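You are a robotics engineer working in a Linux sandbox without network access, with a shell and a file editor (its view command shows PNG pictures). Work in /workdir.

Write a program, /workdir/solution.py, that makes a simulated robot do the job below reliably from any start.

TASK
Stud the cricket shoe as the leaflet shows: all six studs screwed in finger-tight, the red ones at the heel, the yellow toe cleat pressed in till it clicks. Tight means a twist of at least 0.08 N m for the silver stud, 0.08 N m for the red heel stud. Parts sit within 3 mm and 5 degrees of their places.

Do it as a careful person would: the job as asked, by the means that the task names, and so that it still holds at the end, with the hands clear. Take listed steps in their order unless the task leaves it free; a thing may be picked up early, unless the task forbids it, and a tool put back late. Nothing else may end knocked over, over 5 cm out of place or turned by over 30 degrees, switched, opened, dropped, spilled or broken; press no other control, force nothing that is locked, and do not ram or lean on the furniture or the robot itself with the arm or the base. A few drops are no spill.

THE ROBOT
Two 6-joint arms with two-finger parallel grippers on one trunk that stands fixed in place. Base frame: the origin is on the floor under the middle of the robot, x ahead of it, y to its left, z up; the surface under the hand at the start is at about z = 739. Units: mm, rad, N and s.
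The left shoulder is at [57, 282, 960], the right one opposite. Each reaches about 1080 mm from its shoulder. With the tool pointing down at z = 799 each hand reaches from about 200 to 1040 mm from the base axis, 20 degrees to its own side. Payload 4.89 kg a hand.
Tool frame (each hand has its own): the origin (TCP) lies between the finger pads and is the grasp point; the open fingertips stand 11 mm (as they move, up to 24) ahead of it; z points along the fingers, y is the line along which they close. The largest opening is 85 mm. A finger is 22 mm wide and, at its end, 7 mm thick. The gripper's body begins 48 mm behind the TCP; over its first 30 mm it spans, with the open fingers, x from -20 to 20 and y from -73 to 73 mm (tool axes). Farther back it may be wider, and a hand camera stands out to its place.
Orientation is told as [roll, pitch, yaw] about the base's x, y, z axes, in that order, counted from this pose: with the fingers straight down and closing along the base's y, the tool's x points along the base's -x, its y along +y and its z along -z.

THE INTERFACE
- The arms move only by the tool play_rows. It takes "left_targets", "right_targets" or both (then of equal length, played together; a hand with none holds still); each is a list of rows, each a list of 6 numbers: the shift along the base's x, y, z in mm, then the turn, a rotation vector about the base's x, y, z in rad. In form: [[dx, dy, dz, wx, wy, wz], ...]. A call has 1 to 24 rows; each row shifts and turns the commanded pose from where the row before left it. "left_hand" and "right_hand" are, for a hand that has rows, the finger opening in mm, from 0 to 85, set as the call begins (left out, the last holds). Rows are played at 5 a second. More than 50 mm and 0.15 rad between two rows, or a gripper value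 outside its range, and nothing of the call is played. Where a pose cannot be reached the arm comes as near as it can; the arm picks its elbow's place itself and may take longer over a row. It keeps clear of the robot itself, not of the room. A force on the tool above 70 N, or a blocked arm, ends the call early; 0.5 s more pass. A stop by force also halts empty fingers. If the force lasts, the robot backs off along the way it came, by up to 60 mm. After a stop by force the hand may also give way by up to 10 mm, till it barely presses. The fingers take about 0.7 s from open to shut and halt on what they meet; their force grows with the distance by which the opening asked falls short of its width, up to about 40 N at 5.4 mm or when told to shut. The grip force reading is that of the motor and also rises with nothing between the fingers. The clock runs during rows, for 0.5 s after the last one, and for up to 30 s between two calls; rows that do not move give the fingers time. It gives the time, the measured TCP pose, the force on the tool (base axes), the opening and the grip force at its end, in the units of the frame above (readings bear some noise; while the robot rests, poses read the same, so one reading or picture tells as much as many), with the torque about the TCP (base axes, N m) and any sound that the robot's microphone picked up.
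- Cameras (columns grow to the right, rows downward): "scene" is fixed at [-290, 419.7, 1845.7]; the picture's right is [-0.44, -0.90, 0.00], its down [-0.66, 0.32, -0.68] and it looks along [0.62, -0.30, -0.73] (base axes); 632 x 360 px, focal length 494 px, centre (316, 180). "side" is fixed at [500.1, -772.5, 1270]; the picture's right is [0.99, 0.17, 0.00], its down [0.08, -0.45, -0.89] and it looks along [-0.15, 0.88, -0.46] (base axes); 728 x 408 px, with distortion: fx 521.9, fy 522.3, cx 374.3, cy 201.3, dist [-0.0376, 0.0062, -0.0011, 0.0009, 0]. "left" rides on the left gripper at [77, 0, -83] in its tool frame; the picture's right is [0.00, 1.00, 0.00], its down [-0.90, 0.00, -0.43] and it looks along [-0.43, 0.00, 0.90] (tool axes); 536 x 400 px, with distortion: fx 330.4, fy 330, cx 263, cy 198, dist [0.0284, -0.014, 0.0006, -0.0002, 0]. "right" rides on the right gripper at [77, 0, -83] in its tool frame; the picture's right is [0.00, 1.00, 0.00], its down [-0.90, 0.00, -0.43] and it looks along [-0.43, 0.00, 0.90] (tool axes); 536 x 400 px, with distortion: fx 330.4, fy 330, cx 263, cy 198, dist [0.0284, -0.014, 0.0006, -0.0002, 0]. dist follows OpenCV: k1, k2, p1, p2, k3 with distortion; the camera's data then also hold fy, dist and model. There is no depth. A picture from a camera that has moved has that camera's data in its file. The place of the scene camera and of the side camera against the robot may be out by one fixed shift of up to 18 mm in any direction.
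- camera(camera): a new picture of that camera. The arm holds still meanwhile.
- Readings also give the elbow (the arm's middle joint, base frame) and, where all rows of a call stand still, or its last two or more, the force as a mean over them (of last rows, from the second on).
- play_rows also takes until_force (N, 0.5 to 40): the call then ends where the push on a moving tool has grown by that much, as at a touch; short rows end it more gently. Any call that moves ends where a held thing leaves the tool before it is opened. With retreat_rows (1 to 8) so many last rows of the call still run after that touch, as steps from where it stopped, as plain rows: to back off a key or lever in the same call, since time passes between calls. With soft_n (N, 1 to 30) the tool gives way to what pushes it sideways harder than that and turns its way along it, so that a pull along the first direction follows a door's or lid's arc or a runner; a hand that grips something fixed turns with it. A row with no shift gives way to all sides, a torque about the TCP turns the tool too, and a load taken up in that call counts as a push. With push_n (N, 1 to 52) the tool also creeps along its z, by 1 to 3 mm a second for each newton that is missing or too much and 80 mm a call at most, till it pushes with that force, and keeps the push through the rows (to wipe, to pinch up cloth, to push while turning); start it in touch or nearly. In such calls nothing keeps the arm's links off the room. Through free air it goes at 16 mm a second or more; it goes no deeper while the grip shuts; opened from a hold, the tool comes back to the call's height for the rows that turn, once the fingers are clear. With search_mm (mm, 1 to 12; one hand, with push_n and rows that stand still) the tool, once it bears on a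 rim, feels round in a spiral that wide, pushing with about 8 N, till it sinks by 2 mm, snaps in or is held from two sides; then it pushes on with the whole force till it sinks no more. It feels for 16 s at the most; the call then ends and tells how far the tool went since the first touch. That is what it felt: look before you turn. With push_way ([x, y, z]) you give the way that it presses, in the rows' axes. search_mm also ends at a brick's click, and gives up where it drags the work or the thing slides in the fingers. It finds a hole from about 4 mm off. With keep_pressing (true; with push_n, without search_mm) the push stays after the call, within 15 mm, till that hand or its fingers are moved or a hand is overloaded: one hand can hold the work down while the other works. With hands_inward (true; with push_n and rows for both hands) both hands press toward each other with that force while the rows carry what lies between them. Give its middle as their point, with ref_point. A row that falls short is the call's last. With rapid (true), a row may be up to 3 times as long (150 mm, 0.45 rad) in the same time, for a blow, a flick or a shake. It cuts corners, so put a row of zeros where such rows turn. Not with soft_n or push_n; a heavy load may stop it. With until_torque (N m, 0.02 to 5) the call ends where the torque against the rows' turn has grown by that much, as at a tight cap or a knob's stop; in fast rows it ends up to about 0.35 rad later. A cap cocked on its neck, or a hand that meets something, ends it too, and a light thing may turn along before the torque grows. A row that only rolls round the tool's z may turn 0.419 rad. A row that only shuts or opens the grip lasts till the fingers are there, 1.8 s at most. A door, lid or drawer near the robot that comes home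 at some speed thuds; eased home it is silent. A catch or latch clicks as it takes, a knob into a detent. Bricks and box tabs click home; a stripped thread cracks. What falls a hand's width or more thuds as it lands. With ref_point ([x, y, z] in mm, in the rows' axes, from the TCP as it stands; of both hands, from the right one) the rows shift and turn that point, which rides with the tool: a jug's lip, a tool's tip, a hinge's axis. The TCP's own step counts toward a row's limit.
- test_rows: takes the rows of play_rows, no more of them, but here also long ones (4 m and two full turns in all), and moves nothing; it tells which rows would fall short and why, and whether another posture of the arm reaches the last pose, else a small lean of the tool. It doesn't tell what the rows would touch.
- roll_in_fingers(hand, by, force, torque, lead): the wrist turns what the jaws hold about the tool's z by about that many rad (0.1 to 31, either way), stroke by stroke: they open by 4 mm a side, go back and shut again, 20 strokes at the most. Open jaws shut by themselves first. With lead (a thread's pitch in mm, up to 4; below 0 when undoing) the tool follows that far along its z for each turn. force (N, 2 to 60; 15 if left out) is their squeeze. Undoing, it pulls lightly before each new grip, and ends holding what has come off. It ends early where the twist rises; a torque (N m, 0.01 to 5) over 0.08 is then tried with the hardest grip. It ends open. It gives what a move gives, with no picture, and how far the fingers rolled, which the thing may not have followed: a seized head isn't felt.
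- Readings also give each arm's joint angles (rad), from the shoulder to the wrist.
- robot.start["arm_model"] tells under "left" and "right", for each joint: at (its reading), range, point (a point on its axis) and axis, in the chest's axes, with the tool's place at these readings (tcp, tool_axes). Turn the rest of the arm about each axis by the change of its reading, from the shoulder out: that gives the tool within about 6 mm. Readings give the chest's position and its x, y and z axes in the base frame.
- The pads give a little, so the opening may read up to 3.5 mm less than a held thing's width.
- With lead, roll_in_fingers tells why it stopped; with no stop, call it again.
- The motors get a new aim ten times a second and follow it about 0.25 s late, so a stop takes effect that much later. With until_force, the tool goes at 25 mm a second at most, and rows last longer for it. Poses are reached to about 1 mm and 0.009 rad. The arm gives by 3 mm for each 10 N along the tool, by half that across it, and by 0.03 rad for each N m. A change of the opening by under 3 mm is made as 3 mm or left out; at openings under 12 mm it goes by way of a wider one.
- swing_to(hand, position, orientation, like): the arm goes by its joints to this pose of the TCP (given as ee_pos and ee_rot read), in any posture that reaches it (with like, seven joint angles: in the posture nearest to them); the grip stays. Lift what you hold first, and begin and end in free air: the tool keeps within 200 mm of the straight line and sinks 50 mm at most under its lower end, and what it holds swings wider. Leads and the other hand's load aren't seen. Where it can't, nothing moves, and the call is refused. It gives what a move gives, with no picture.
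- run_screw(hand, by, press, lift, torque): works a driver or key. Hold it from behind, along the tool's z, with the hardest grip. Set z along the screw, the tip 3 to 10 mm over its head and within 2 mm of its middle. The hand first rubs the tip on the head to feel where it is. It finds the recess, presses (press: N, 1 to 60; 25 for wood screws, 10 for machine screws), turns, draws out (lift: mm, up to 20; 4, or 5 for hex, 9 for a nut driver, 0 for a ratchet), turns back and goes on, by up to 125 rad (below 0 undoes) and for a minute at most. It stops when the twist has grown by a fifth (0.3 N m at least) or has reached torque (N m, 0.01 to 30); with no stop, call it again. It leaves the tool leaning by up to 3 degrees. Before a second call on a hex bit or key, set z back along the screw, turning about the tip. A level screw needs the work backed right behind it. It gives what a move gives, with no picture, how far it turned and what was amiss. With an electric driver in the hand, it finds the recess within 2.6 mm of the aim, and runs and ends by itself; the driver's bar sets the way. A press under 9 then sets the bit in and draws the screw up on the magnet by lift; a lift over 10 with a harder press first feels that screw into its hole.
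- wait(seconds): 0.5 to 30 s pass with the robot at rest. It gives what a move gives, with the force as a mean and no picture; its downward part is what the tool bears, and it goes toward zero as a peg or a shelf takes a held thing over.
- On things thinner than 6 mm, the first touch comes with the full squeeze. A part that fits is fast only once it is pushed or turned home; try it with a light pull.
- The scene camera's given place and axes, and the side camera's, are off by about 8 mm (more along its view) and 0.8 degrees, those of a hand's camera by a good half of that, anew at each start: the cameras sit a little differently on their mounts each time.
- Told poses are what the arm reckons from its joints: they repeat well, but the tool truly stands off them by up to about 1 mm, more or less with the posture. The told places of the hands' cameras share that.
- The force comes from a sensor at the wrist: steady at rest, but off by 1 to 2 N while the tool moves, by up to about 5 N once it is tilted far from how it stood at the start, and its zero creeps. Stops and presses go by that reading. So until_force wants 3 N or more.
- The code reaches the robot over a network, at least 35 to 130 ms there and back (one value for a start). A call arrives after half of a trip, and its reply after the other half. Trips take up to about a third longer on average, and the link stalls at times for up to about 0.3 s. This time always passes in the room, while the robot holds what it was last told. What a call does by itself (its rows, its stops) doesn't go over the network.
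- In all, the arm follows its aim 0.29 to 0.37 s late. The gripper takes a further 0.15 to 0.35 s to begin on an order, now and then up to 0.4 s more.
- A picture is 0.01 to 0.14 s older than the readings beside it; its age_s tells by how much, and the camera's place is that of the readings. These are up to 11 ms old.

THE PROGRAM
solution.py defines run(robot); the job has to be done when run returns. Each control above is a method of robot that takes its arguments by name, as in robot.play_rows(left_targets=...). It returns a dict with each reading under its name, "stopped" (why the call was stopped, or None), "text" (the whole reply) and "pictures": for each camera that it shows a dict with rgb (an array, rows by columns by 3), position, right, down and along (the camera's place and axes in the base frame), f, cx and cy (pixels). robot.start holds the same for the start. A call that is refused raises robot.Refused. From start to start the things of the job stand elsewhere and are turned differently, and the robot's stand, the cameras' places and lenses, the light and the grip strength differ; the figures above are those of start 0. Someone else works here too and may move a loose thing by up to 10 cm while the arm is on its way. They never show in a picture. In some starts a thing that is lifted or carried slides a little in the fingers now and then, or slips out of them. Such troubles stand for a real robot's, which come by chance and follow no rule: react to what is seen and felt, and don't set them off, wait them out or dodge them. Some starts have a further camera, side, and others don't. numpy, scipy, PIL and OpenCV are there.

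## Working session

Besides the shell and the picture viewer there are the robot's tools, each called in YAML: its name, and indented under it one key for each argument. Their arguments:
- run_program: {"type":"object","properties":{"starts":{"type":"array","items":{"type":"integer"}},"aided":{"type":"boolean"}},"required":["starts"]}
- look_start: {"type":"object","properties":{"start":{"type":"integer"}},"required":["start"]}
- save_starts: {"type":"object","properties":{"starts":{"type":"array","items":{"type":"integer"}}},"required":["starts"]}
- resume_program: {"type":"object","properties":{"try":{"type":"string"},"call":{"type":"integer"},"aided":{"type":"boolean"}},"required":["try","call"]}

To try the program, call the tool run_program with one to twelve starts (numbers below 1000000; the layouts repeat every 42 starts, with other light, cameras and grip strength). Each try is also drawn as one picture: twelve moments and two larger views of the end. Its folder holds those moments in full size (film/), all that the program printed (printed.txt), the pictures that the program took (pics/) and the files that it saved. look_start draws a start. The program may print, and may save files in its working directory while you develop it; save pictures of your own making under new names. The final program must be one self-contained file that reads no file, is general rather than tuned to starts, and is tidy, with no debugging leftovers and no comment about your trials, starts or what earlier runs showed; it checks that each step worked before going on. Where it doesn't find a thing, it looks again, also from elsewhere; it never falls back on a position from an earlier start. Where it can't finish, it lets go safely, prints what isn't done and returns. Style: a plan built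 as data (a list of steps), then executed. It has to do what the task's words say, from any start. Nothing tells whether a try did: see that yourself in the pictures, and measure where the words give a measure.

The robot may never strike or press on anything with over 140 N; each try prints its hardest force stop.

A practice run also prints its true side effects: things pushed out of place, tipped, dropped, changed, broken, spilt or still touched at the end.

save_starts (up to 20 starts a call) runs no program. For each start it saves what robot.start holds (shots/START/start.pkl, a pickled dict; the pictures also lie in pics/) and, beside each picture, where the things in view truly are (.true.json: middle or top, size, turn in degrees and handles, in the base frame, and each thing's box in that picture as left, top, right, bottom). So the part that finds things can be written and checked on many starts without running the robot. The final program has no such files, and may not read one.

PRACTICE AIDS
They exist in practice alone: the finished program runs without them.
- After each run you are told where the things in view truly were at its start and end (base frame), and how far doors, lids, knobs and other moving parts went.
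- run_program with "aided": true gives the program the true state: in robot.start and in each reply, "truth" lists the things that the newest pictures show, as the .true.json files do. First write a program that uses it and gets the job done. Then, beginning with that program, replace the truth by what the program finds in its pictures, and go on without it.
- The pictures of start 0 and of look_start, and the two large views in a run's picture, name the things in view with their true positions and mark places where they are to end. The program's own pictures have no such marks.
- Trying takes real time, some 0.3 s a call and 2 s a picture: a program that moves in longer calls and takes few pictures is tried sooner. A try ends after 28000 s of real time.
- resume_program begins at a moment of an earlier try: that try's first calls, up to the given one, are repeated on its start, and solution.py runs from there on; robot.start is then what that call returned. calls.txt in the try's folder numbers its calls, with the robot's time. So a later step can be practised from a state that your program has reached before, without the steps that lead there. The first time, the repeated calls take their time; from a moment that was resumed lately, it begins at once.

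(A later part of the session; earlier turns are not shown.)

```bash
cd /workdir && cat src/c_shoe.py src/d_survey.py src/e_pose.py
```

```text
# ---------------------------------------------------------------- finding the shoe

def socket_mouth(shoe, socket):
    return apply(shoe, [(*SOCKETS[socket], SOCKET_HEIGHT)])[0]


def blueness(view):
    rgb = cv2.GaussianBlur(view.rgb, (0, 0), 0.7)
    return rgb[..., 2] - rgb[..., :2].max(axis=2), rgb.sum(axis=2) + 20


def spot_shoe(view):
    """The shoe's rough frame from the pattern of blue patches on its sole, or None."""
    blue, brightness = blueness(view)
    model = np.array([complex(*xy) for xy in (*SOCKETS.values(), SHANK_PATCH)])
    first, second = np.array([(a, b) for a, b in combinations(range(len(model)), 2)
                              if abs(model[a] - model[b]) > 80]).T
    best_score, best = 5.5, None
    for threshold in (0.03, 0.06, 0.1):
        mask = ndimage.binary_fill_holes(ndimage.binary_opening(blue > threshold * brightness))
        _, _, stats, middles = cv2.connectedComponentsWithStats(mask.astype(np.uint8))
        largest = 1 + np.argsort(-stats[1:, cv2.CC_STAT_AREA])[:30]
        if len(largest) < 6:
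            continue
        spots = view.on_level(middles[largest], ROUGH_TABLE_Z + SOCKET_HEIGHT - 4) @ (1, 1j, 0)
        for one, other in permutations(spots, 2):
            scales = (one - other) / (model[first] - model[second])
            for k in np.flatnonzero(np.abs(np.abs(scales) - 1) < 0.08):
                origin = one - scales[k] * model[first[k]]
                misses = np.abs((origin + scales[k] * model)[:, None] - spots).min(axis=1)
                score = np.exp(-(misses / 7) ** 2).sum()
                if score > best_score:
                    best_score = score
                    best = yawed((origin.real, origin.imag, ROUGH_TABLE_Z), np.angle(scales[k]))
    return best


def socket_pixel(view, guess, search):
    """The pixel of the middle of an empty socket that lies within `search` mm of a guess."""
    step = 0.25
    points = guess + square(search + 10, step)
    red, _, blue = np.moveaxis(cv2.GaussianBlur(view.sample(view.rgb, points), (0, 0), 1.5), 2, 0)
    tint = (blue - red) / (blue + red + 20)
    radius = np.hypot(*np.ogrid[-40:41, -40:41]) * step
    ring = np.select([radius < 4.7, radius < 10.5], [-2.0, 1.0]).astype(np.float32)
    row, column = np.unravel_index(cv2.matchTemplate(tint, ring, cv2.TM_CCOEFF).argmax(), np.subtract(tint.shape, 80))
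    tint, points = (a[row:row + 81, column:column + 81] for a in (tint, points))
    rim, hole = tint[(radius > 6.8) & (radius < 7.6)], tint[radius < 3.5]
    contrast = np.median(rim) - np.median(hole)
    if contrast < 0.15 or np.percentile(rim, 2) - np.percentile(hole, 50) < 0.6 * contrast:
        return None
    weight = np.clip((np.median(rim) - tint) / contrast - 0.25, 0, 0.4) * (radius < 7.2)
    return view.project(np.tensordot(weight, points, 2) / weight.sum())


def finger_edge(views, ends):
    """A pixel on an edge of the open fingers, and the direction across that edge."""
    a, b = views[0].project(apply(views[0].tool, ends))
    across, offsets = unit(b - a)[::-1] * (1, -1), np.linspace(-5, 5, 41)
    pixels = np.float32(np.linspace(a, b, 9)[:, None] + np.outer(offsets, across))
    profile = np.mean([cv2.remap(view.rgb, pixels, None, cv2.INTER_LINEAR) for view in views], axis=(0, 1, 3))
    slope = np.abs(np.gradient(profile))
    return (a + b) / 2 + across * np.average(offsets, weights=np.maximum(slope - 0.4 * slope.max(), 1e-6)), across


def calibrate(views, shoe):
    """The camera's error on its mount and the shoe's frame, from views of the sockets and fingers."""
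    def adopt(x):
        mount = pose(x[:3], turn(x[3:6]))
        for view in views:
            view.frame = view.told @ mount
        return mount, shoe @ yawed(x[6:9], x[9])

    def misses(x):
        sockets = apply(adopt(x)[1], SOCKET_POINTS)
        fingers = views[0].project(apply(views[0].tool, FINGER_EDGES.mean(axis=1)))
        return np.r_[np.ravel([view.project(sockets[k]) - pixel for view, k, pixel in seen]),
                     [3 * (expected - pixel) @ across for expected, (pixel, across) in zip(fingers, edges)]]

    x, edges = np.zeros(10), []
    for search in (20, 3, 2):
        sockets = apply(adopt(x)[1], SOCKET_POINTS)
        seen = [(view, k, socket_pixel(view, socket, search)) for view in views for k, socket in enumerate(sockets)]
        seen = [sighting for sighting in seen if sighting[2] is not None]
        if len(seen) < 3 * len(views):
            raise Trouble("too few sockets are seen")
        x = least_squares(lambda x: np.r_[misses(x), x[:3] * 0.05, x[3:6] * 40], x,
                          loss="soft_l1", f_scale=0.4, x_scale="jac").x
        adopt(x)
        edges = [finger_edge(views, ends) for ends in FINGER_EDGES]
    if np.median(np.abs(misses(x))) > 0.6:
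        raise Trouble("the views of the sockets do not agree")
    return adopt(x)


# ---------------------------------------------------------------- surveying the table

def chroma(view):
    """Per pixel: log red over green, log green, log blue over green."""
    logs = np.log(cv2.GaussianBlur(view.rgb, (0, 0), 0.8) + 5)
    return logs - logs[..., 1:2] * np.float32((1, 0, 1))


def table_chroma(views, shoe):
    """The commonest colour on the table in front of the shoe."""
    points = apply(shoe, grid(range(-280, 280, 8), range(-250, -70, 8), [0]))[None]
    seen = np.vstack([view.sample(chroma(view), points)[0] for view in views])
    seen = seen[seen[:, 1] > 3.4]
    alike = norm(seen[::40, None, ::2] - seen[:, ::2]) < 0.05
    return seen[alike[alike.sum(axis=1).argmax()]].mean(axis=0)


def blot(mask, pixels):
    cv2.fillConvexPoly(mask, cv2.convexHull(np.rint(pixels).astype(np.int32)), 0)


def interpret(view, table, shoe):
    """Sorts a view's pixels by what they show, and marks those that hand and shoe leave clear."""
    red, light, blue = np.moveaxis(chroma(view) - np.float32(table), 2, 0)
    shows = {
        "table": ramp(np.hypot(red * 1.3, blue), 0.09, 0.06) * ramp(light, -0.95, -0.8),
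        "wood": ramp(red, 0.1, 0.22) * ramp(red, 0.75, 0.55) * ramp(blue + red, -0.35, -0.15),
        "paper": ramp(light, -0.35, -0.1) * ramp(abs(red), 0.4, 0.3) * ramp(blue, -0.25, -0.15),
        "red": ramp(red, 0.55, 1.1),
        "deep red": ramp(red, 1.05, 1.3),
        "yellow": ramp(red, 0.05, 0.15) * ramp(red, 0.6, 0.5) * ramp(blue + red, -0.12, -0.36),
        "silver": ramp(blue, 0.03, 0.1) * ramp(abs(red - 0.06), 0.18, 0.12) * ramp(light, -0.6, -0.3),
    }
    view.shows = {name: np.float16(mask) for name, mask in shows.items()}
    clear = np.ones(light.shape, np.uint8)
    ends = np.vstack([np.eye(3), -np.eye(3)])
    for sign in (1, -1):
        finger = hand_shape(view.opening)
        finger = finger[(sign * finger[:, 1] > 0) & (finger[:, 2] > -60)]
        outline = (finger[:, None, :3] + finger[:, None, 3:] * ends * (1, 0.4, 1)).reshape(-1, 3)
        blot(clear, view.project(apply(view.tool, outline)))
    for pair in zip(SHOE_SECTIONS, SHOE_SECTIONS[1:]):
        corners = apply(shoe, [(x, sign * y, z) for x, wide, narrow, under in pair for sign in (1, -1)
                               for y, z in ((narrow, under), (wide, (under + SHOE_WELT) / 2), (wide, SOCKET_HEIGHT))])
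        if np.any(within(view.frame, corners)[:, 2] > 20):
            blot(clear, view.project(corners))
    view.clear = cv2.erode(clear, np.ones((7, 7), np.uint8), borderValue=0)
    return view


def vote(views, colour, points):
    """The share of the views with a clear sight that show a colour at the points."""
    clear = np.array([view.sample(view.clear, points) for view in views])
    shown = np.array([view.sample(view.shows[colour], points) for view in views])
    return (shown * clear).sum(axis=0) / (clear.sum(axis=0) + 0.1)


def table_points(shoe, step, height):
    xs, ys = np.arange(-440, 440, step), np.arange(-330, 260, step)
    return apply(shoe, grid(xs, ys, [height])).reshape(len(xs), len(ys), 3)


def fit_block(views, frame, size):
    """Moves a block's frame till its outline matches the views. Also gives its share of wood."""
    ground = place_of(frame) + square(size[0] / 2 + 30, 2.0)
    wood, lines = [], []
    for view in views:
        climb = place_of(view.frame) - ground
        line = ground + np.multiply.outer(np.linspace(0, size[2], 4), climb / climb[..., 2:])
        telling = view.sample(view.clear * (1 - np.maximum(view.shows["red"], view.shows["yellow"])), ground) > 0.9
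        telling &= outline_distance(frame, size, line).min(axis=0) < 14
        wood.append(view.sample(view.shows["wood"], ground)[telling])
        lines.append(line[:, telling])
    wood, lines = np.concatenate(wood), np.concatenate(lines, axis=1)

    def cover(x):
        return ramp(outline_distance(frame @ yawed((x[0], x[1], 0), x[2]), size, lines).min(axis=0), 2.5, -2.5)

    x = least_squares(lambda x: np.r_[cover(x) - wood, x * (0.5, 0.5, 20)], np.zeros(3),
                      x_scale=(3, 3, 0.05), max_nfev=15, ftol=1e-4).x
    return frame @ yawed((x[0], x[1], 0), x[2]), (cover(x) @ wood + 50) / (cover(x).sum() + 50)


def find_blocks(views, shoe):
    step = 2.0
    points = table_points(shoe, step, BLOCK_HEIGHT)
    wood = np.float32(ramp(vote(views, "wood", points), 0.5, 0.9))
    best = []
    for length, yaw in product(BLOCK_LENGTHS, np.arange(0, np.pi, np.pi / 45)):
        size = (length, BLOCK_WIDTH, BLOCK_HEIGHT)
        distance = outline_distance(yawed((0, 0, 0), yaw), size, square(100, step))
        inside, around = distance < -1, (distance > 2) & (distance < 9)
        match = cv2.filter2D(wood, -1, inside / inside.sum() - 0.5 * around / around.sum(), borderType=cv2.BORDER_CONSTANT)
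        middle = points[np.unravel_index(match.argmax(), match.shape)] - UP * BLOCK_HEIGHT
        best.append((match.max(), pose(middle, shoe[:3, :3] @ turn(yaw * UP)), size))
    blocks = []
    for match, frame, size in sorted(best, key=lambda entry: -entry[0]):
        if match > 0.7 and all(size != known and box_distance(other, known, place_of(frame)) > 10 for other, known in blocks):
            blocks.append((fit_block(views, frame, size)[0], size))
    return blocks


def front_edge(cells, mask):
    """A frame on the straight front edge of a mask, with y pointing into it, and the edge's span."""
    edge = cells[np.arange(len(cells)), mask.argmax(axis=1)][mask.any(axis=1)]
    lines = [yawed(a, np.arctan2(b[1] - a[1], b[0] - a[0])) for a, b in combinations(edge[::2], 2)]
    line = max(lines, key=lambda line: ramp(abs(within(line, edge)[:, 1]), 12, 4).sum())
    along, off, _ = within(line, edge).T
    return line, (along[abs(off) < 12].min(), along[abs(off) < 12].max())


def map_clutter(views, world):
    """Space that other things may fill, since no view sees the table through it, and the table's edge."""
    step, corner = 8.0, np.array([-600.0, -440.0, 4.0])
    cells = corner + step * grid(range(151), range(110), [0]).reshape(151, 110, 3)
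    ground = apply(world.shoe, cells)
    bare = [cv2.erode(np.float32(view.shows["table"]), np.ones((2, 2))) * view.clear for view in views]

    def seen_through(height):
        return np.any([view.sample(mask, ground + UP * height) > 0.8 for view, mask in zip(views, bare)], axis=0)

    filled = ~seen_through(0)
    seen = np.any([view.sample(view.clear, ground) > 0.8 for view in views], axis=0)
    table_edge, _ = front_edge(ground, ndimage.binary_opening(~filled, np.ones((3, 3))))
    filled &= within(table_edge, ground)[..., 1] > 1.5 * step
    filled &= world.shoe_field(cells + UP * (SOCKET_HEIGHT - 20)) > np.where(seen, 30, 130)
    for frame, size in world.boxes():
        filled &= outline_distance(frame, size, ground) > 12
    for part in part_like_spots(views, world, 0.5):
        filled &= norm((ground - part.centre)[..., :2]) > 20
    labels, _ = ndimage.label(ndimage.binary_opening(filled, np.ones((2, 2))))
    filled = (labels > 0) & (np.bincount(labels.ravel())[labels] > 8)
    layers, overhang = [filled], ndimage.binary_dilation(filled, iterations=2)
    for height in np.arange(step, TALLEST_THING, step):
        layers.append(ndimage.binary_dilation(layers[-1]) & overhang & ~seen_through(height))
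    layers = np.dstack(layers)

    paper = filled & (vote(views, "paper", ground) > 0.4) & (cells[..., 1] > 0) & (abs(cells[..., 0]) < 280)
    if paper.any(axis=1).sum() > 30:
        foot, (first, last) = front_edge(ground, paper)
        along, behind, _ = np.moveaxis(within(foot, ground), 2, 0)
        leaflet = (along > first - 40) & (along < last + 40) & (behind > -35)
        layers[leaflet] = np.arange(layers.shape[2]) * step < LEAFLET_SLOPE * (behind[leaflet, None] + 4)
    return Field(corner, step, layers), table_edge


def part_like_spots(views, world, least, earlier=None):
    """Spots of the size and colour of a part, but for those in earlier views, the clearest first."""
    points = table_points(world.shoe, 2.0, 10)
    for frame, size in world.boxes():
        points[..., 2] += (size[2] - 2) * ramp(outline_distance(frame, size, points), 2, -8)
    off_bolts = norm(points[:, :, None] - apply(world.boxes()[0][0], PLATE_BOLTS)).min(axis=2) > 11
    spots = []
    for kind, colour in (("silver", "silver"), ("red", "deep red"), ("yellow", "yellow")):
        share = vote(views, colour, points) * (off_bolts | (kind != "silver"))
        if earlier:
            share = np.maximum(share - vote(earlier, colour, points), 0)
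        score = ndimage.gaussian_filter(share, 2) - 1.3 * ndimage.gaussian_filter(share, 9)
        peaks = (score == ndimage.maximum_filter(score, 9)) & (score > least)
        spots += [(value, Part(kind, pose(place))) for value, place in zip(score[peaks], points[peaks])]
    return [part for _, part in sorted(spots, key=lambda spot: -spot[0])]


def spot_parts(views, world, least=0.3):
    """The parts that the views show on the table, with rough places, the clearest first."""
    return [part for part in part_like_spots(views, world, least)
            if within(world.table_edge, part.centre)[1] > 0
            and world.clutter(within(world.shoe, part.centre) * (1, 1, 0)) > 14]


def spots_around(views, world, place, reach):
    """What close views show within reach of a place, even if faintly, the nearest first."""
    spots = sorted(spot_parts(views, world, 0.17), key=lambda spot: norm(spot.centre - place))
    return [spot for spot in spots if norm(spot.centre - place) < reach]


def spot_newcomers(views, earlier, world):
    """Parts that the earlier views do not show, also where they lie close to other things."""
    return [part for part in part_like_spots(views, world, 0.2, earlier)
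            if within(world.table_edge, part.centre)[1] > 0]


# ---------------------------------------------------------------- how a part lies

FLATS = heading(np.arange(3) * np.pi / 3)
LEAST_MATCH, LEAST_TRACK = 0.24, 0.19   # scores of fit_part and of track below which no part is there


def depth_in_part(shape, points):
    """How deep points of a part's frame lie inside it; below zero outside."""
    height, depth = points[..., 2] + WAIST, -np.inf
    for k, (low, high, low_radius, high_radius) in enumerate(shape.pieces):
        if shape.threaded and k == 2:
            side = low_radius * np.cos(np.pi / 6) - np.abs(points @ FLATS.T).max(axis=-1)
        else:
            side = np.interp(height, (low, high), (low_radius, high_radius)) - np.hypot(points[..., 0], points[..., 1])
        depth = np.maximum(depth, np.minimum(side, np.minimum(height - low, high - height) + 0.1))
    return depth


def part_edges(shape, sights):
    """Short pieces of the edges seen from directions in the part's frame: middles and spans."""
    ends = []
    beside = np.arctan2(sights[:, 1], sights[:, 0])[:, None] + (np.pi / 2, -np.pi / 2)
    around = np.linspace(0, 2 * np.pi, 25) + np.zeros((len(sights), 1))
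    rims = set()
    for k, (low, high, low_radius, high_radius) in enumerate(shape.pieces):
        six_sided = shape.threaded and k == 2
        rims |= {(low, low_radius, six_sided), (high, high_radius, six_sided)}
        t = np.linspace(0, 1, 2 + int((high - low) / 2))[:, None]
        lines = (heading(around[:, 2::4] if six_sided else beside)[:, :, None] * (low_radius + t * (high_radius - low_radius))
                 + UP * (low + t * (high - low)))
        ends.append([part.reshape(len(sights), -1, 3) for part in (lines[:, :, :-1], lines[:, :, 1:])])
    for height, radius, six_sided in sorted(rims):
        scale = np.cos(np.pi / 6) / np.cos(wrap(around, np.pi / 3)) if six_sided else np.ones_like(around)
        rim = (heading(around) * radius * scale[..., None] + UP * height)[:, ::1 if radius > 4 else 3]
        ends.append([rim[:, :-1], rim[:, 1:]])
    first, last = np.concatenate(ends, axis=2) - UP * WAIST
    middles = (first + last) / 2
    hidden = np.any([depth_in_part(shape, middles + sights[:, None] * far) > 0.15
                     for far in (0.7, 1.6, 3, 4.5, 6.5, 9, 12)], axis=0)
    return middles, (last - first) * ~hidden[..., None]


@lru_cache
def part_outline(kind):
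    """Points on all edges of a part, in its frame."""
    return part_edges(SHAPES[kind], UP[None])[0][0]


def edge_directions(view, blur):
    """Per pixel, the direction across an edge as a doubled angle, with a length from 0 to 1."""
    planes = cv2.GaussianBlur(np.log(view.rgb + 25), (0, 0), 0.6)
    light = planes.mean(axis=2, keepdims=True)
    planes = np.dstack([light, 1.5 * cv2.GaussianBlur(planes - light, (0, 0), 0.8)])
    dx, dy = (cv2.Scharr(planes, cv2.CV_32F, *order) / 32 for order in ((1, 0), (0, 1)))
    power = (dx * dx + dy * dy).sum(axis=2)
    scale = 0.5 * power + 0.5 * cv2.dilate(power, np.ones((3, 3))) + 8 * np.median(power) + 1e-4
    field = np.dstack([(dx * dx - dy * dy).sum(axis=2), 2 * (dx * dy).sum(axis=2)]) / scale[..., None]
    return cv2.GaussianBlur(field, (0, 0), blur)


def outline_in(view, shape, frames):
    """For each frame, the part's edges in a picture: pixels, and doubled directions weighted by length."""
    sights = unit(np.einsum("ni,nij->nj", place_of(view.frame) - place_of(frames), frames[:, :3, :3]))
    middles, spans = part_edges(shape, sights)
    first, last = (view.project(apply(frames, middles + side * spans)) for side in (-0.5, 0.5))
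    span = (last - first) @ (1, 1j) * norm(place_of(view.frame) - place_of(frames[0])) / view.lens[0, 0]
    doubled = -span * span / (np.abs(span) + 1e-9)
    return np.float32(first + last) / 2, np.dstack([doubled.real, doubled.imag])


def agreement(views, fields, shape, frames):
    """How well the edges of a part at each of the frames agree with those in the views."""
    total = length = 0
    for view, field in zip(views, fields):
        pixels, weights = outline_in(view, shape, frames)
        total += dot(cv2.remap(field, pixels, None, cv2.INTER_LINEAR), weights).sum(axis=1)
        length += norm(weights).sum(axis=1)
    return total / np.sqrt(length * 150 * len(views))


def polish(views, fields, shape, frame, spread, rounds=7):
    """The best frame near a first guess, by a random search that narrows; and its score."""
    random, spread = np.random.default_rng(0), np.array(spread, float)
    for _ in range(rounds):
        steps = random.normal(size=(20, 6)) * spread
        steps = np.vstack([steps, -steps])
        scores = agreement(views, fields, shape, pose(place_of(frame) + steps[:, :3], turn(steps[:, 3:]) @ frame[:3, :3]))
        step = np.average(steps[np.argsort(scores)[-8:]], axis=0, weights=np.arange(1, 9))
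        frame = pose(place_of(frame) + step[:3], turn(step[3:]) @ frame[:3, :3])
        spread *= 0.8
    return frame, agreement(views, fields, shape, frame[None])[0]


def colour_overlap(views, part):
    """How well a coloured part's silhouettes and the patches of its colour cover each other."""
    shape, both, either = SHAPES[part.kind], 0, 1
    circle = heading(np.arange(18) * np.pi / 9)
    for view in views:
        sight = unit(part.centre - place_of(view.frame))
        screen = pose(part.centre, turn(swing(UP, -sight)))
        points = square(17, 0.25)
        outside = np.ones(points.shape[:2], np.uint8)
        for low, high, low_radius, high_radius in shape.pieces[int(shape.threaded):]:
            rims = np.vstack([circle * low_radius + UP * low, circle * high_radius + UP * high]) - UP * WAIST
            blot(outside, (within(screen, apply(part.frame, rims))[:, 1::-1] + 17) * 4)
        shown = view.sample(view.shows[part.kind], apply(screen, points))
        both, either = both + np.minimum(shown, 1 - outside).sum(), either + np.maximum(shown, 1 - outside).sum()
    return both / either


def meeting_point(views, pixels, guess):
    """Where the rays through one pixel of each view come closest, for many sets of pixels."""
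    matrix, vector = 1e-3 * np.eye(3), 1e-3 * guess
    for view, spots in zip(views, pixels):
        rays = view.rays(spots)
        across = np.eye(3) - rays[:, :, None] * rays[:, None]
        matrix, vector = matrix + across, vector + across @ place_of(view.frame)
    return np.linalg.solve(matrix, vector[..., None])[..., 0]


def fit_part(views, kind, guess, table_z):
    """The frame of a part that lies within a few mm of a guess, and how well it matches."""
    shape = SHAPES[kind]
    angles = [(yaw, tilt, spin) for tilt in np.r_[shape.resting_tilts, np.radians([18, 60, 78, 152])]
              for yaw in np.arange(0, 2 * np.pi if np.sin(tilt) > 0.1 else np.pi / 3, np.pi / 15)
              for spin in ((0, np.pi / 6) if shape.threaded and 0 < tilt < 1.2 else (0,))]
    frames = pose(guess, Rotation.from_euler("ZYZ", angles).as_matrix())
    shifts, spots = np.float32(grid(range(-12, 13), range(-12, 13))), []
    coarse, fine = ([edge_directions(view, blur) for view in views] for blur in (0.9, 0.4))
    for view, field in zip(views, coarse):
        best = [np.argmax(cv2.remap(field, pixels[shown] + shifts[:, None], None, cv2.INTER_NEAREST)
                          .reshape(len(shifts), -1) @ weights[shown].ravel())
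                for pixels, weights in zip(*outline_in(view, shape, frames)) for shown in [norm(weights) > 0]]
        spots.append(view.project(guess) + shifts[best])
    frames[:, :3, 3] = meeting_point(views, spots, guess)
    scores, results = agreement(views, coarse, shape, frames), []
    for _ in range(8):
        frame = frames[scores.argmax()]
        scores[frames[:, :3, 2] @ frame[:3, 2] > 0.96] = -1
        frame, score = polish(views, fine, shape, frame, (0.25, 0.25, 0.5, 0.06, 0.06, 0.06))
        unrest = np.abs(shape.resting_tilts - Part(kind, frame).tilt).min()
        gap = abs(apply(frame, part_outline(kind))[:, 2].min() - table_z)
        score *= 1 if kind == "silver" else colour_overlap(views, Part(kind, frame)) ** 3
        results.append((score * (1 - 0.07 * ramp(unrest, 0.06, 0.2) - 0.15 * ramp(gap, 1.2, 3)), frame))
    return polish(views, fine, shape, max(results, key=lambda result: result[0])[1], (0.12, 0.12, 0.3, 0.03, 0.03, 0.03))


def at_rest(part):
    """The part's frame with its tilt set to the resting tilt that lies within the error of sight."""
    tilts = SHAPES[part.kind].resting_tilts
    change = tilts[np.abs(tilts - part.tilt).argmin()] - part.tilt
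    if abs(change) > 0.14:
        return part.frame
    return pose(part.centre, turn(unit(np.cross(UP, part.axis)) * change) @ part.frame[:3, :3])


def track(view, part, reach):
    """How far a view shows a part from its frame, across the line of sight; and how well it matches."""
    eye = place_of(view.frame)
    distance = norm(part.centre - eye)
    pixels, weights = (rows[0] for rows in outline_in(view, SHAPES[part.kind], part.frame[None]))
    shifts = np.float32(square(reach, reach / 50)[..., :2].reshape(-1, 2) * view.lens[0, 0] / distance)
    edges = cv2.remap(edge_directions(view, 0.5), pixels + shifts[:, None], None, cv2.INTER_LINEAR)
    match = edges.reshape(len(shifts), -1) @ weights.ravel() / norm(weights).sum()
    return eye + view.rays(view.project(part.centre) + shifts[match.argmax()])[0] * distance - part.centre, match.max()
```

```bash
cd /workdir && sed -n 60,125p src/b_world.py; cat src/f_plan.py
```

```text
        self.empty_places = []      # where a part seemed to be and a close look showed none
        self.caution = 1.0          # scales the margins that are kept to the things

    @property
    def table_z(self):
        return ROUGH_TABLE_Z + 15 if self.shoe is None else self.shoe[2, 3]

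    def boxes(self):
        middle, size = STAND_PLATE
        return [(self.shoe @ pose((*middle, 0)), size)] + self.blocks

    def knows(self, spot, skip=None):
        """Whether a spot in the pictures is one of the known loose parts."""
        return any(part is not skip and norm(part.centre - spot.centre) < 14 for part in self.parts)

    def note(self, spots):
        """Takes spots for loose parts; those where nothing was found before count as doubtful."""
        for spot in spots:
            if not self.knows(spot):
                spot.failures = sum(norm(place - spot.centre) < 20 for place in self.empty_places)
                self.parts.append(spot)

    def room(self, points, skip=None):
        """Distance from points to the things on the table, less a margin that suits each."""
        if self.clutter is None:
            return np.where(points[..., 0] > 180, points[..., 2] - self.table_z - TALLEST_THING, 1e3)
        local = within(self.shoe, points)
        room = np.minimum(self.shoe_field(local) - 5 * self.caution, self.clutter(local) - 12 * self.caution)
        for frame, size in self.boxes():
            room = np.minimum(room, box_distance(frame, size, points) - 1)
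        for part in (*self.parts, *self.fitted.values()):
            if part is not skip:
                room = np.minimum(room, norm(points - part.centre) - 8 - 5 * self.caution)
        return room

    def in_sight(self, eyes, target):
        """Whether the lines from the eyes to a target are free."""
        if self.shoe is None:
            return np.ones(len(eyes), bool)
        points = target + unit(eyes - target)[:, None] * np.arange(12, 260, 6.0)[:, None]
        local = within(self.shoe, points)
        room = self.shoe_field(local) - 9
        if self.clutter is not None:
            room = np.minimum(room, self.clutter(local) - 1)
        for frame, size in self.boxes():
            room = np.minimum(room, box_distance(frame, size, points) - 4)
        return np.all((room > 0) | (norm(points - target) > norm(eyes - target)[:, None]), axis=1)


# ---------------------------------------------------------------- moving an arm

ROW_SHIFT, ROW_TURN = 42.0, 0.14
LIFT, BACK_OFF = 8.0, 35.0      # a hand leaves a place upward, then backward
BRUSH = 0.5                     # how far fingertips may be aimed into the table; the arm yields
OTHER = {"left": "right", "right": "left"}


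def rest_pose(side):
    return pose(np.array([390.0, -500.0, 1200.0]) * mirror(side), FINGERS_DOWN)


def backed(tools, far=BACK_OFF):
    return shifted(tools, UP * LIFT - far * tools[..., :3, 2])


def lean_and_spin(tool):


# ---------------------------------------------------------------- choosing how to move a part

LEANS = np.radians(np.linspace(-63, 63, 37))    # of the hand, about the line along which it closes
ASIDES = np.linspace(-6, 6, 49)                 # of the part, from the middle of the pads
YAWS = np.arange(72) * np.pi / 36
SEATED = 6.0                                    # height of a fitted part's waist over its socket
STROKE_OPENING = 25.0

# tool: the pose that takes the part. carried, rested: the poses of tool and part when the part
# has been put down on the origin.
Grasp = namedtuple("Grasp", "cost tool width lean carried rested")
# At a socket, the hand can turn clockwise from the yaw `start` by `span`.
Stroke = namedtuple("Stroke", "cost start span")
Pick = namedtuple("Pick", "cost arm grasp opening")
Move = namedtuple("Move", "pick frame")
Sweep = namedtuple("Sweep", "cost arm start shift")


def waist_height(kind, axes):
    """How high the waist of a part with these axes lies over what it rests on."""
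    return -(part_outline(kind) @ axes[2]).min()


def fingertips_on(point, axes):
    """Tool poses with these axes that lay the lowest edge of the shut fingertips on a point."""
    edge = PAD * np.clip(-10 * axes[..., 2, :1], -1, 1)
    return pose(point - edge * axes[..., 0] - TIP * axes[..., 2], axes)


def grasps(part, closing, new_axis, leans=LEANS, asides=ASIDES, on_flats=False):
    """Ways to take a part with the fingers closing along a line, and put it down with a new axis."""
    axes = part.frame[:3, :3]
    righting = turn(swing(part.axis, new_axis))
    righting = turn(UP * np.arctan2(*(righting @ closing)[:2])) @ righting
    heights = np.array([waist_height(part.kind, axes), waist_height(part.kind, righting @ axes)])
    rested = pose(UP * heights[1], righting @ axes)
    heights[1] = SEATED + 1 if on_flats else heights[1]
    extent = part_outline(part.kind) @ (closing @ axes)
    middle = part.centre + closing * (extent.max() + extent.min()) / 2
    aside, depth = grid(asides, np.arange(-0.5, 4.6, 0.25)).T
    hand = hand_shape(STROKE_OPENING)
    hand = hand[hand[:, 3] > 0] - (0, 0, TIP, 0)
    for lean in leans:
        put_axes = turn((0, lean, 0)) @ FINGERS_DOWN
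        pick_axes = righting.T @ put_axes
        x, y, z = -np.array([pick_axes[2], put_axes[2]]).T[..., None]
        gap = (heights[:, None] - PAD * abs(x) + aside * x - 20 * abs(y) - depth * z).min(axis=0)
        deepest = np.clip(4.5 * np.cos(lean) - 4.7 * abs(np.sin(lean)) - 1.5, 0, 2.5) if on_flats else 4.5
        quality = np.minimum(depth, 3.5) - 0.15 * abs(aside) + 0.3 * np.minimum(gap, 3)
        quality[(gap < (0.9 if on_flats else -BRUSH)) | (depth > deepest)] = -np.inf
        best = quality.argmax()
        if np.isfinite(quality[best]) and np.all(-np.hstack([x, y, z]) @ hand[:, :3].T > hand[:, 3] - 1):
            tool = pose(middle - pick_axes @ (aside[best], 0, TIP - depth[best]), pick_axes)
            cost = 8 * np.sum((1 - z) ** 2) - quality[best] + 12 * abs(closing @ part.axis)
            yield Grasp(cost, tool, np.ptp(extent), lean, rested @ np.linalg.inv(part.frame) @ tool, rested)


def lines_across(part):
    """Directions in which the fingers can close across a part's body."""
    around = heading(YAWS[::12 if SHAPES[part.kind].threaded else 4]) @ part.frame[:3, :3].T
    level = unit(np.cross(UP, part.axis))
    return [line for line in around if abs(line[2]) < 0.2] + ([level, -level] if np.sin(part.tilt) > 0.2 else [])


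def standing_grasps(part):
    return [grasp for line in lines_across(part) for grasp in grasps(part, line, UP)]


def shifting_grasps(part, further_lines=()):
    """Grasps from any side that put a part down just as it lay."""
    lines = [*heading(YAWS[::3] + np.arctan2(part.axis[1], part.axis[0])), *further_lines]
    return [grasp for line, aside in product(lines, (0, -6.5, 6.5))
            for grasp in grasps(part, line, part.axis, LEANS[::3], [aside])]


def laying_grasps(part):
    """Grasps that put a part down on its side if its head points downward, else just as it lay."""
    lying = SHAPES[part.kind].resting_tilts[2]
    if part.tilt < lying + 0.1:
        return shifting_grasps(part)
    return [grasp for line in lines_across(part) for sign in (1, -1)
            for grasp in grasps(part, line, turn(sign * lying * line) @ UP, LEANS[::2])]


def longest_stroke(arm, seat, lean, threaded):
    """The longest turn, in whole flats of a stud, that a leaning hand can make around a socket."""
    tools = yawed(seat, YAWS) @ pose(axes=turn((0, lean, 0)) @ FINGERS_DOWN) @ pose(UP * (1 - TIP))
    good = arm.at_ease(tools) & arm.at_ease(shifted(tools, UP * 35))
    good[good] = arm.room(tools[good], STROKE_OPENING, fingertips=False) > 4
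    runs = np.cumprod([np.roll(good, k) for k in range(len(good))], axis=0).sum(axis=0)
    free = (runs.max() - 1) * YAWS[1]
    span = (runs.max() - 1) // 12 * np.pi / 3 if threaded else 0.0
    if free < (1.04 if threaded else 0.5):
        return Stroke(np.inf, 0, 0)
    return Stroke(30 * abs(lean) + (8 / span if threaded else 2 / free), YAWS[runs.argmax()] - (free - span) / 2, span)


def cramp(arm, tools, opening, skip):
    """A cost for lack of room on the way in to each pose; infinite where there is none."""
    room = np.where(arm.at_ease(tools) & arm.at_ease(backed(tools)), 20.0, -1)
    for poses in (tools, backed(tools, 0), backed(tools, BACK_OFF / 2), backed(tools)):
        good = room > 0
        room[good] = np.minimum(room[good], arm.room(poses[good], opening, skip))
    return np.where(room > 0, 30 / (np.abs(room) + 3), np.inf)


def open_ground(world, near, skip=None):
    """Free spots on the table that lie apart; first those with room around them and near a place."""
    spots = apply(world.shoe, grid(range(-300, 301, 15), range(-240, -79, 15), [0]))
    room, inward = world.room(spots + UP * 10, skip), within(world.table_edge, spots)[:, 1]
    cost = norm(spots - near) / 12 - np.minimum(room, 55) - 0.4 * np.minimum(inward, 130)
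    cost[(room < 24) | (inward < 45)] = np.inf
    while np.isfinite(cost.min()):
        spot = spots[cost.argmin()]
        cost[norm(spots - spot) < 35] = np.inf
        yield spot


def placings(pick, spot, skip=None):
    """Frames on a spot at which the picked part can be left, the best first."""
    frames = yawed(spot, YAWS[::3])
    tools = frames @ pick.grasp.carried
    cost = cramp(pick.arm, tools, pick.grasp.width + 12, skip) + 0.5 * pick.arm.effort(tools, pick.grasp.tool)
    return frames[np.argsort(cost)[:np.isfinite(cost).sum()]] @ pick.grasp.rested


def resting_place(world, pick, near):
    for spot in open_ground(world, near):
        for frame in placings(pick, spot):
            return frame
    raise Trouble("there is no room to put the part down")


class Planner:
    """Finds the next move that brings a part closer to being fitted in one socket."""

    def __init__(self, world, arms, socket, kind):
        self.world, self.arms = world, arms
        seat = socket_mouth(world.shoe, socket) + UP * SEATED
        strokes = {(arm, lean): longest_stroke(arm, seat, lean, SHAPES[kind].threaded)
                   for arm in arms for lean in LEANS[abs(LEANS) < 0.85]}
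        least = min(stroke.cost for stroke in strokes.values())
        self.strokes = {key: stroke for key, stroke in strokes.items() if stroke.cost < least + 9}

    def picks(self, part, options):
        """The grasps that each hand has room for, the best first. Failures shake up the order."""
        result = []
        for arm, gap, width in product(self.arms, (5.0, 2.5), {round(grasp.width) for grasp in options}):
            group = [grasp for grasp in options if round(grasp.width) == width]
            costs = cramp(arm, np.array([grasp.tool for grasp in group]), width + 2 * gap, part)
            costs += arm.random.uniform(0, 3 * part.failures, len(group)) - gap
            result += [Pick(grasp.cost + cost, arm, grasp, width + 2 * gap)
                       for grasp, cost in zip(group, costs) if np.isfinite(cost)]
        return sorted(result, key=lambda pick: pick.cost)

    def fitting_pick(self, part, frame):
        """The best pick, if any, from which the part, lying at a frame, goes straight into the socket."""
        there, leans = Part(part.kind, frame), {lean for _, lean in self.strokes}
        if there.tilt > 0.8:
            return None
        options = [grasp for line in lines_across(there) for grasp in grasps(there, line, UP, leans, on_flats=True)]
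        picks = [pick for pick in self.picks(part, options) if (pick.arm, pick.grasp.lean) in self.strokes]
        return min(picks, key=lambda pick: pick.cost + self.strokes[pick.arm, pick.grasp.lean].cost, default=None)

    def restaging(self, part, picks, useful, tries):
        """A Move with one of the picks that leaves the part at a useful frame; or None."""
        picks = [pick for arm in self.arms for pick in [pick for pick in picks if pick.arm is arm][:5:2]]
        for spot, pick in product(open_ground(self.world, part.centre, part), sorted(picks, key=lambda pick: pick.cost)):
            for frame in placings(pick, spot, part)[:tries]:
                if useful(part, frame):
                    return Move(pick, frame)
        return None

    def standing_move(self, part, frame):
        """Stands the part, which lies at a frame, where it can be picked for fitting."""
        return self.restaging(part, self.picks(part, standing_grasps(Part(part.kind, frame))), self.fitting_pick, 2)

    def laying_move(self, part):
        """Lays the part where it can be stood up, even if it rolls a little."""
        def roomy(part, frame):
            return all(self.standing_move(part, pose(place_of(frame), turn(yaw * UP) @ frame[:3, :3]))
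                       for yaw in (0, -0.3, 0.3))
        return self.restaging(part, self.picks(part, laying_grasps(part)), roomy, 24)

    def clearing_move(self, part):
        """Gets the part out of a tight place, however it lies, with no smaller margins than that takes."""
        walls = [sign * frame[:3, k] for frame, _ in self.world.boxes() for k in (0, 1) for sign in (1, -1)]
        options = shifting_grasps(part, walls)
        for self.world.caution in (1.0, 0.5, 0.1):
            picks = self.picks(part, options)
            if picks:
                break
        self.world.caution = 1.0
        return self.restaging(part, picks, lambda _, frame: norm(place_of(frame) - part.centre) > 30, 1)

    def sweep(self, part):
        """A way to push the part into the open with the shut fingers, along with its neighbours; or None."""
        world = self.world
        wall, _ = min(world.boxes(), key=lambda box: box_distance(*box, part.centre))
        bearing, behind, aside, lean, spin = grid(YAWS[::9], (22, 32, 44), (-6, 0, 6), LEANS[::6], YAWS[::18]).T
        lanes = pose(part.centre, wall[:3, :3]) @ yawed((0, 0, 0), bearing)
        starts = lanes @ fingertips_on(np.c_[-behind, aside, np.full(len(lanes), -3)],
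                                       turn(np.outer(spin, UP)) @ leaning(np.outer(lean, (0, 1, 0)), 0))
        shifts = lanes[:, :3, 0] * (behind[:, None] + 8)
        ahead = apply(lanes, [(far, 0, 0) for far in (6, 15, 25, 40, 55)])
        room = [cramp(arm, starts, 0, None) for arm in self.arms]
        loose, world.parts = world.parts, []
        freedom = np.minimum(world.room(ahead), within(world.table_edge, ahead)[..., 1] - 15)
        sweeps = []
        for arm, cost in zip(self.arms, room):
            cost += 20 * abs(lean) + 0.1 * behind - np.interp(freedom, (-10, 6, 30), (-100, 0, 20)).mean(axis=1)
            cost += arm.random.uniform(0, 2 + 3 * part.failures, len(cost))
            for share in (0.25, 0.5, 0.75, 1):
                good = np.isfinite(cost)
                cost[good] += cramp(arm, shifted(starts, share * shifts)[good], 0, None) / 4
            sweeps.append(Sweep(cost.min(), arm, starts[cost.argmin()], shifts[cost.argmin()]))
        world.parts = loose
        return min((sweep for sweep in sweeps if sweep.cost < 70), key=lambda sweep: sweep.cost, default=None)
```

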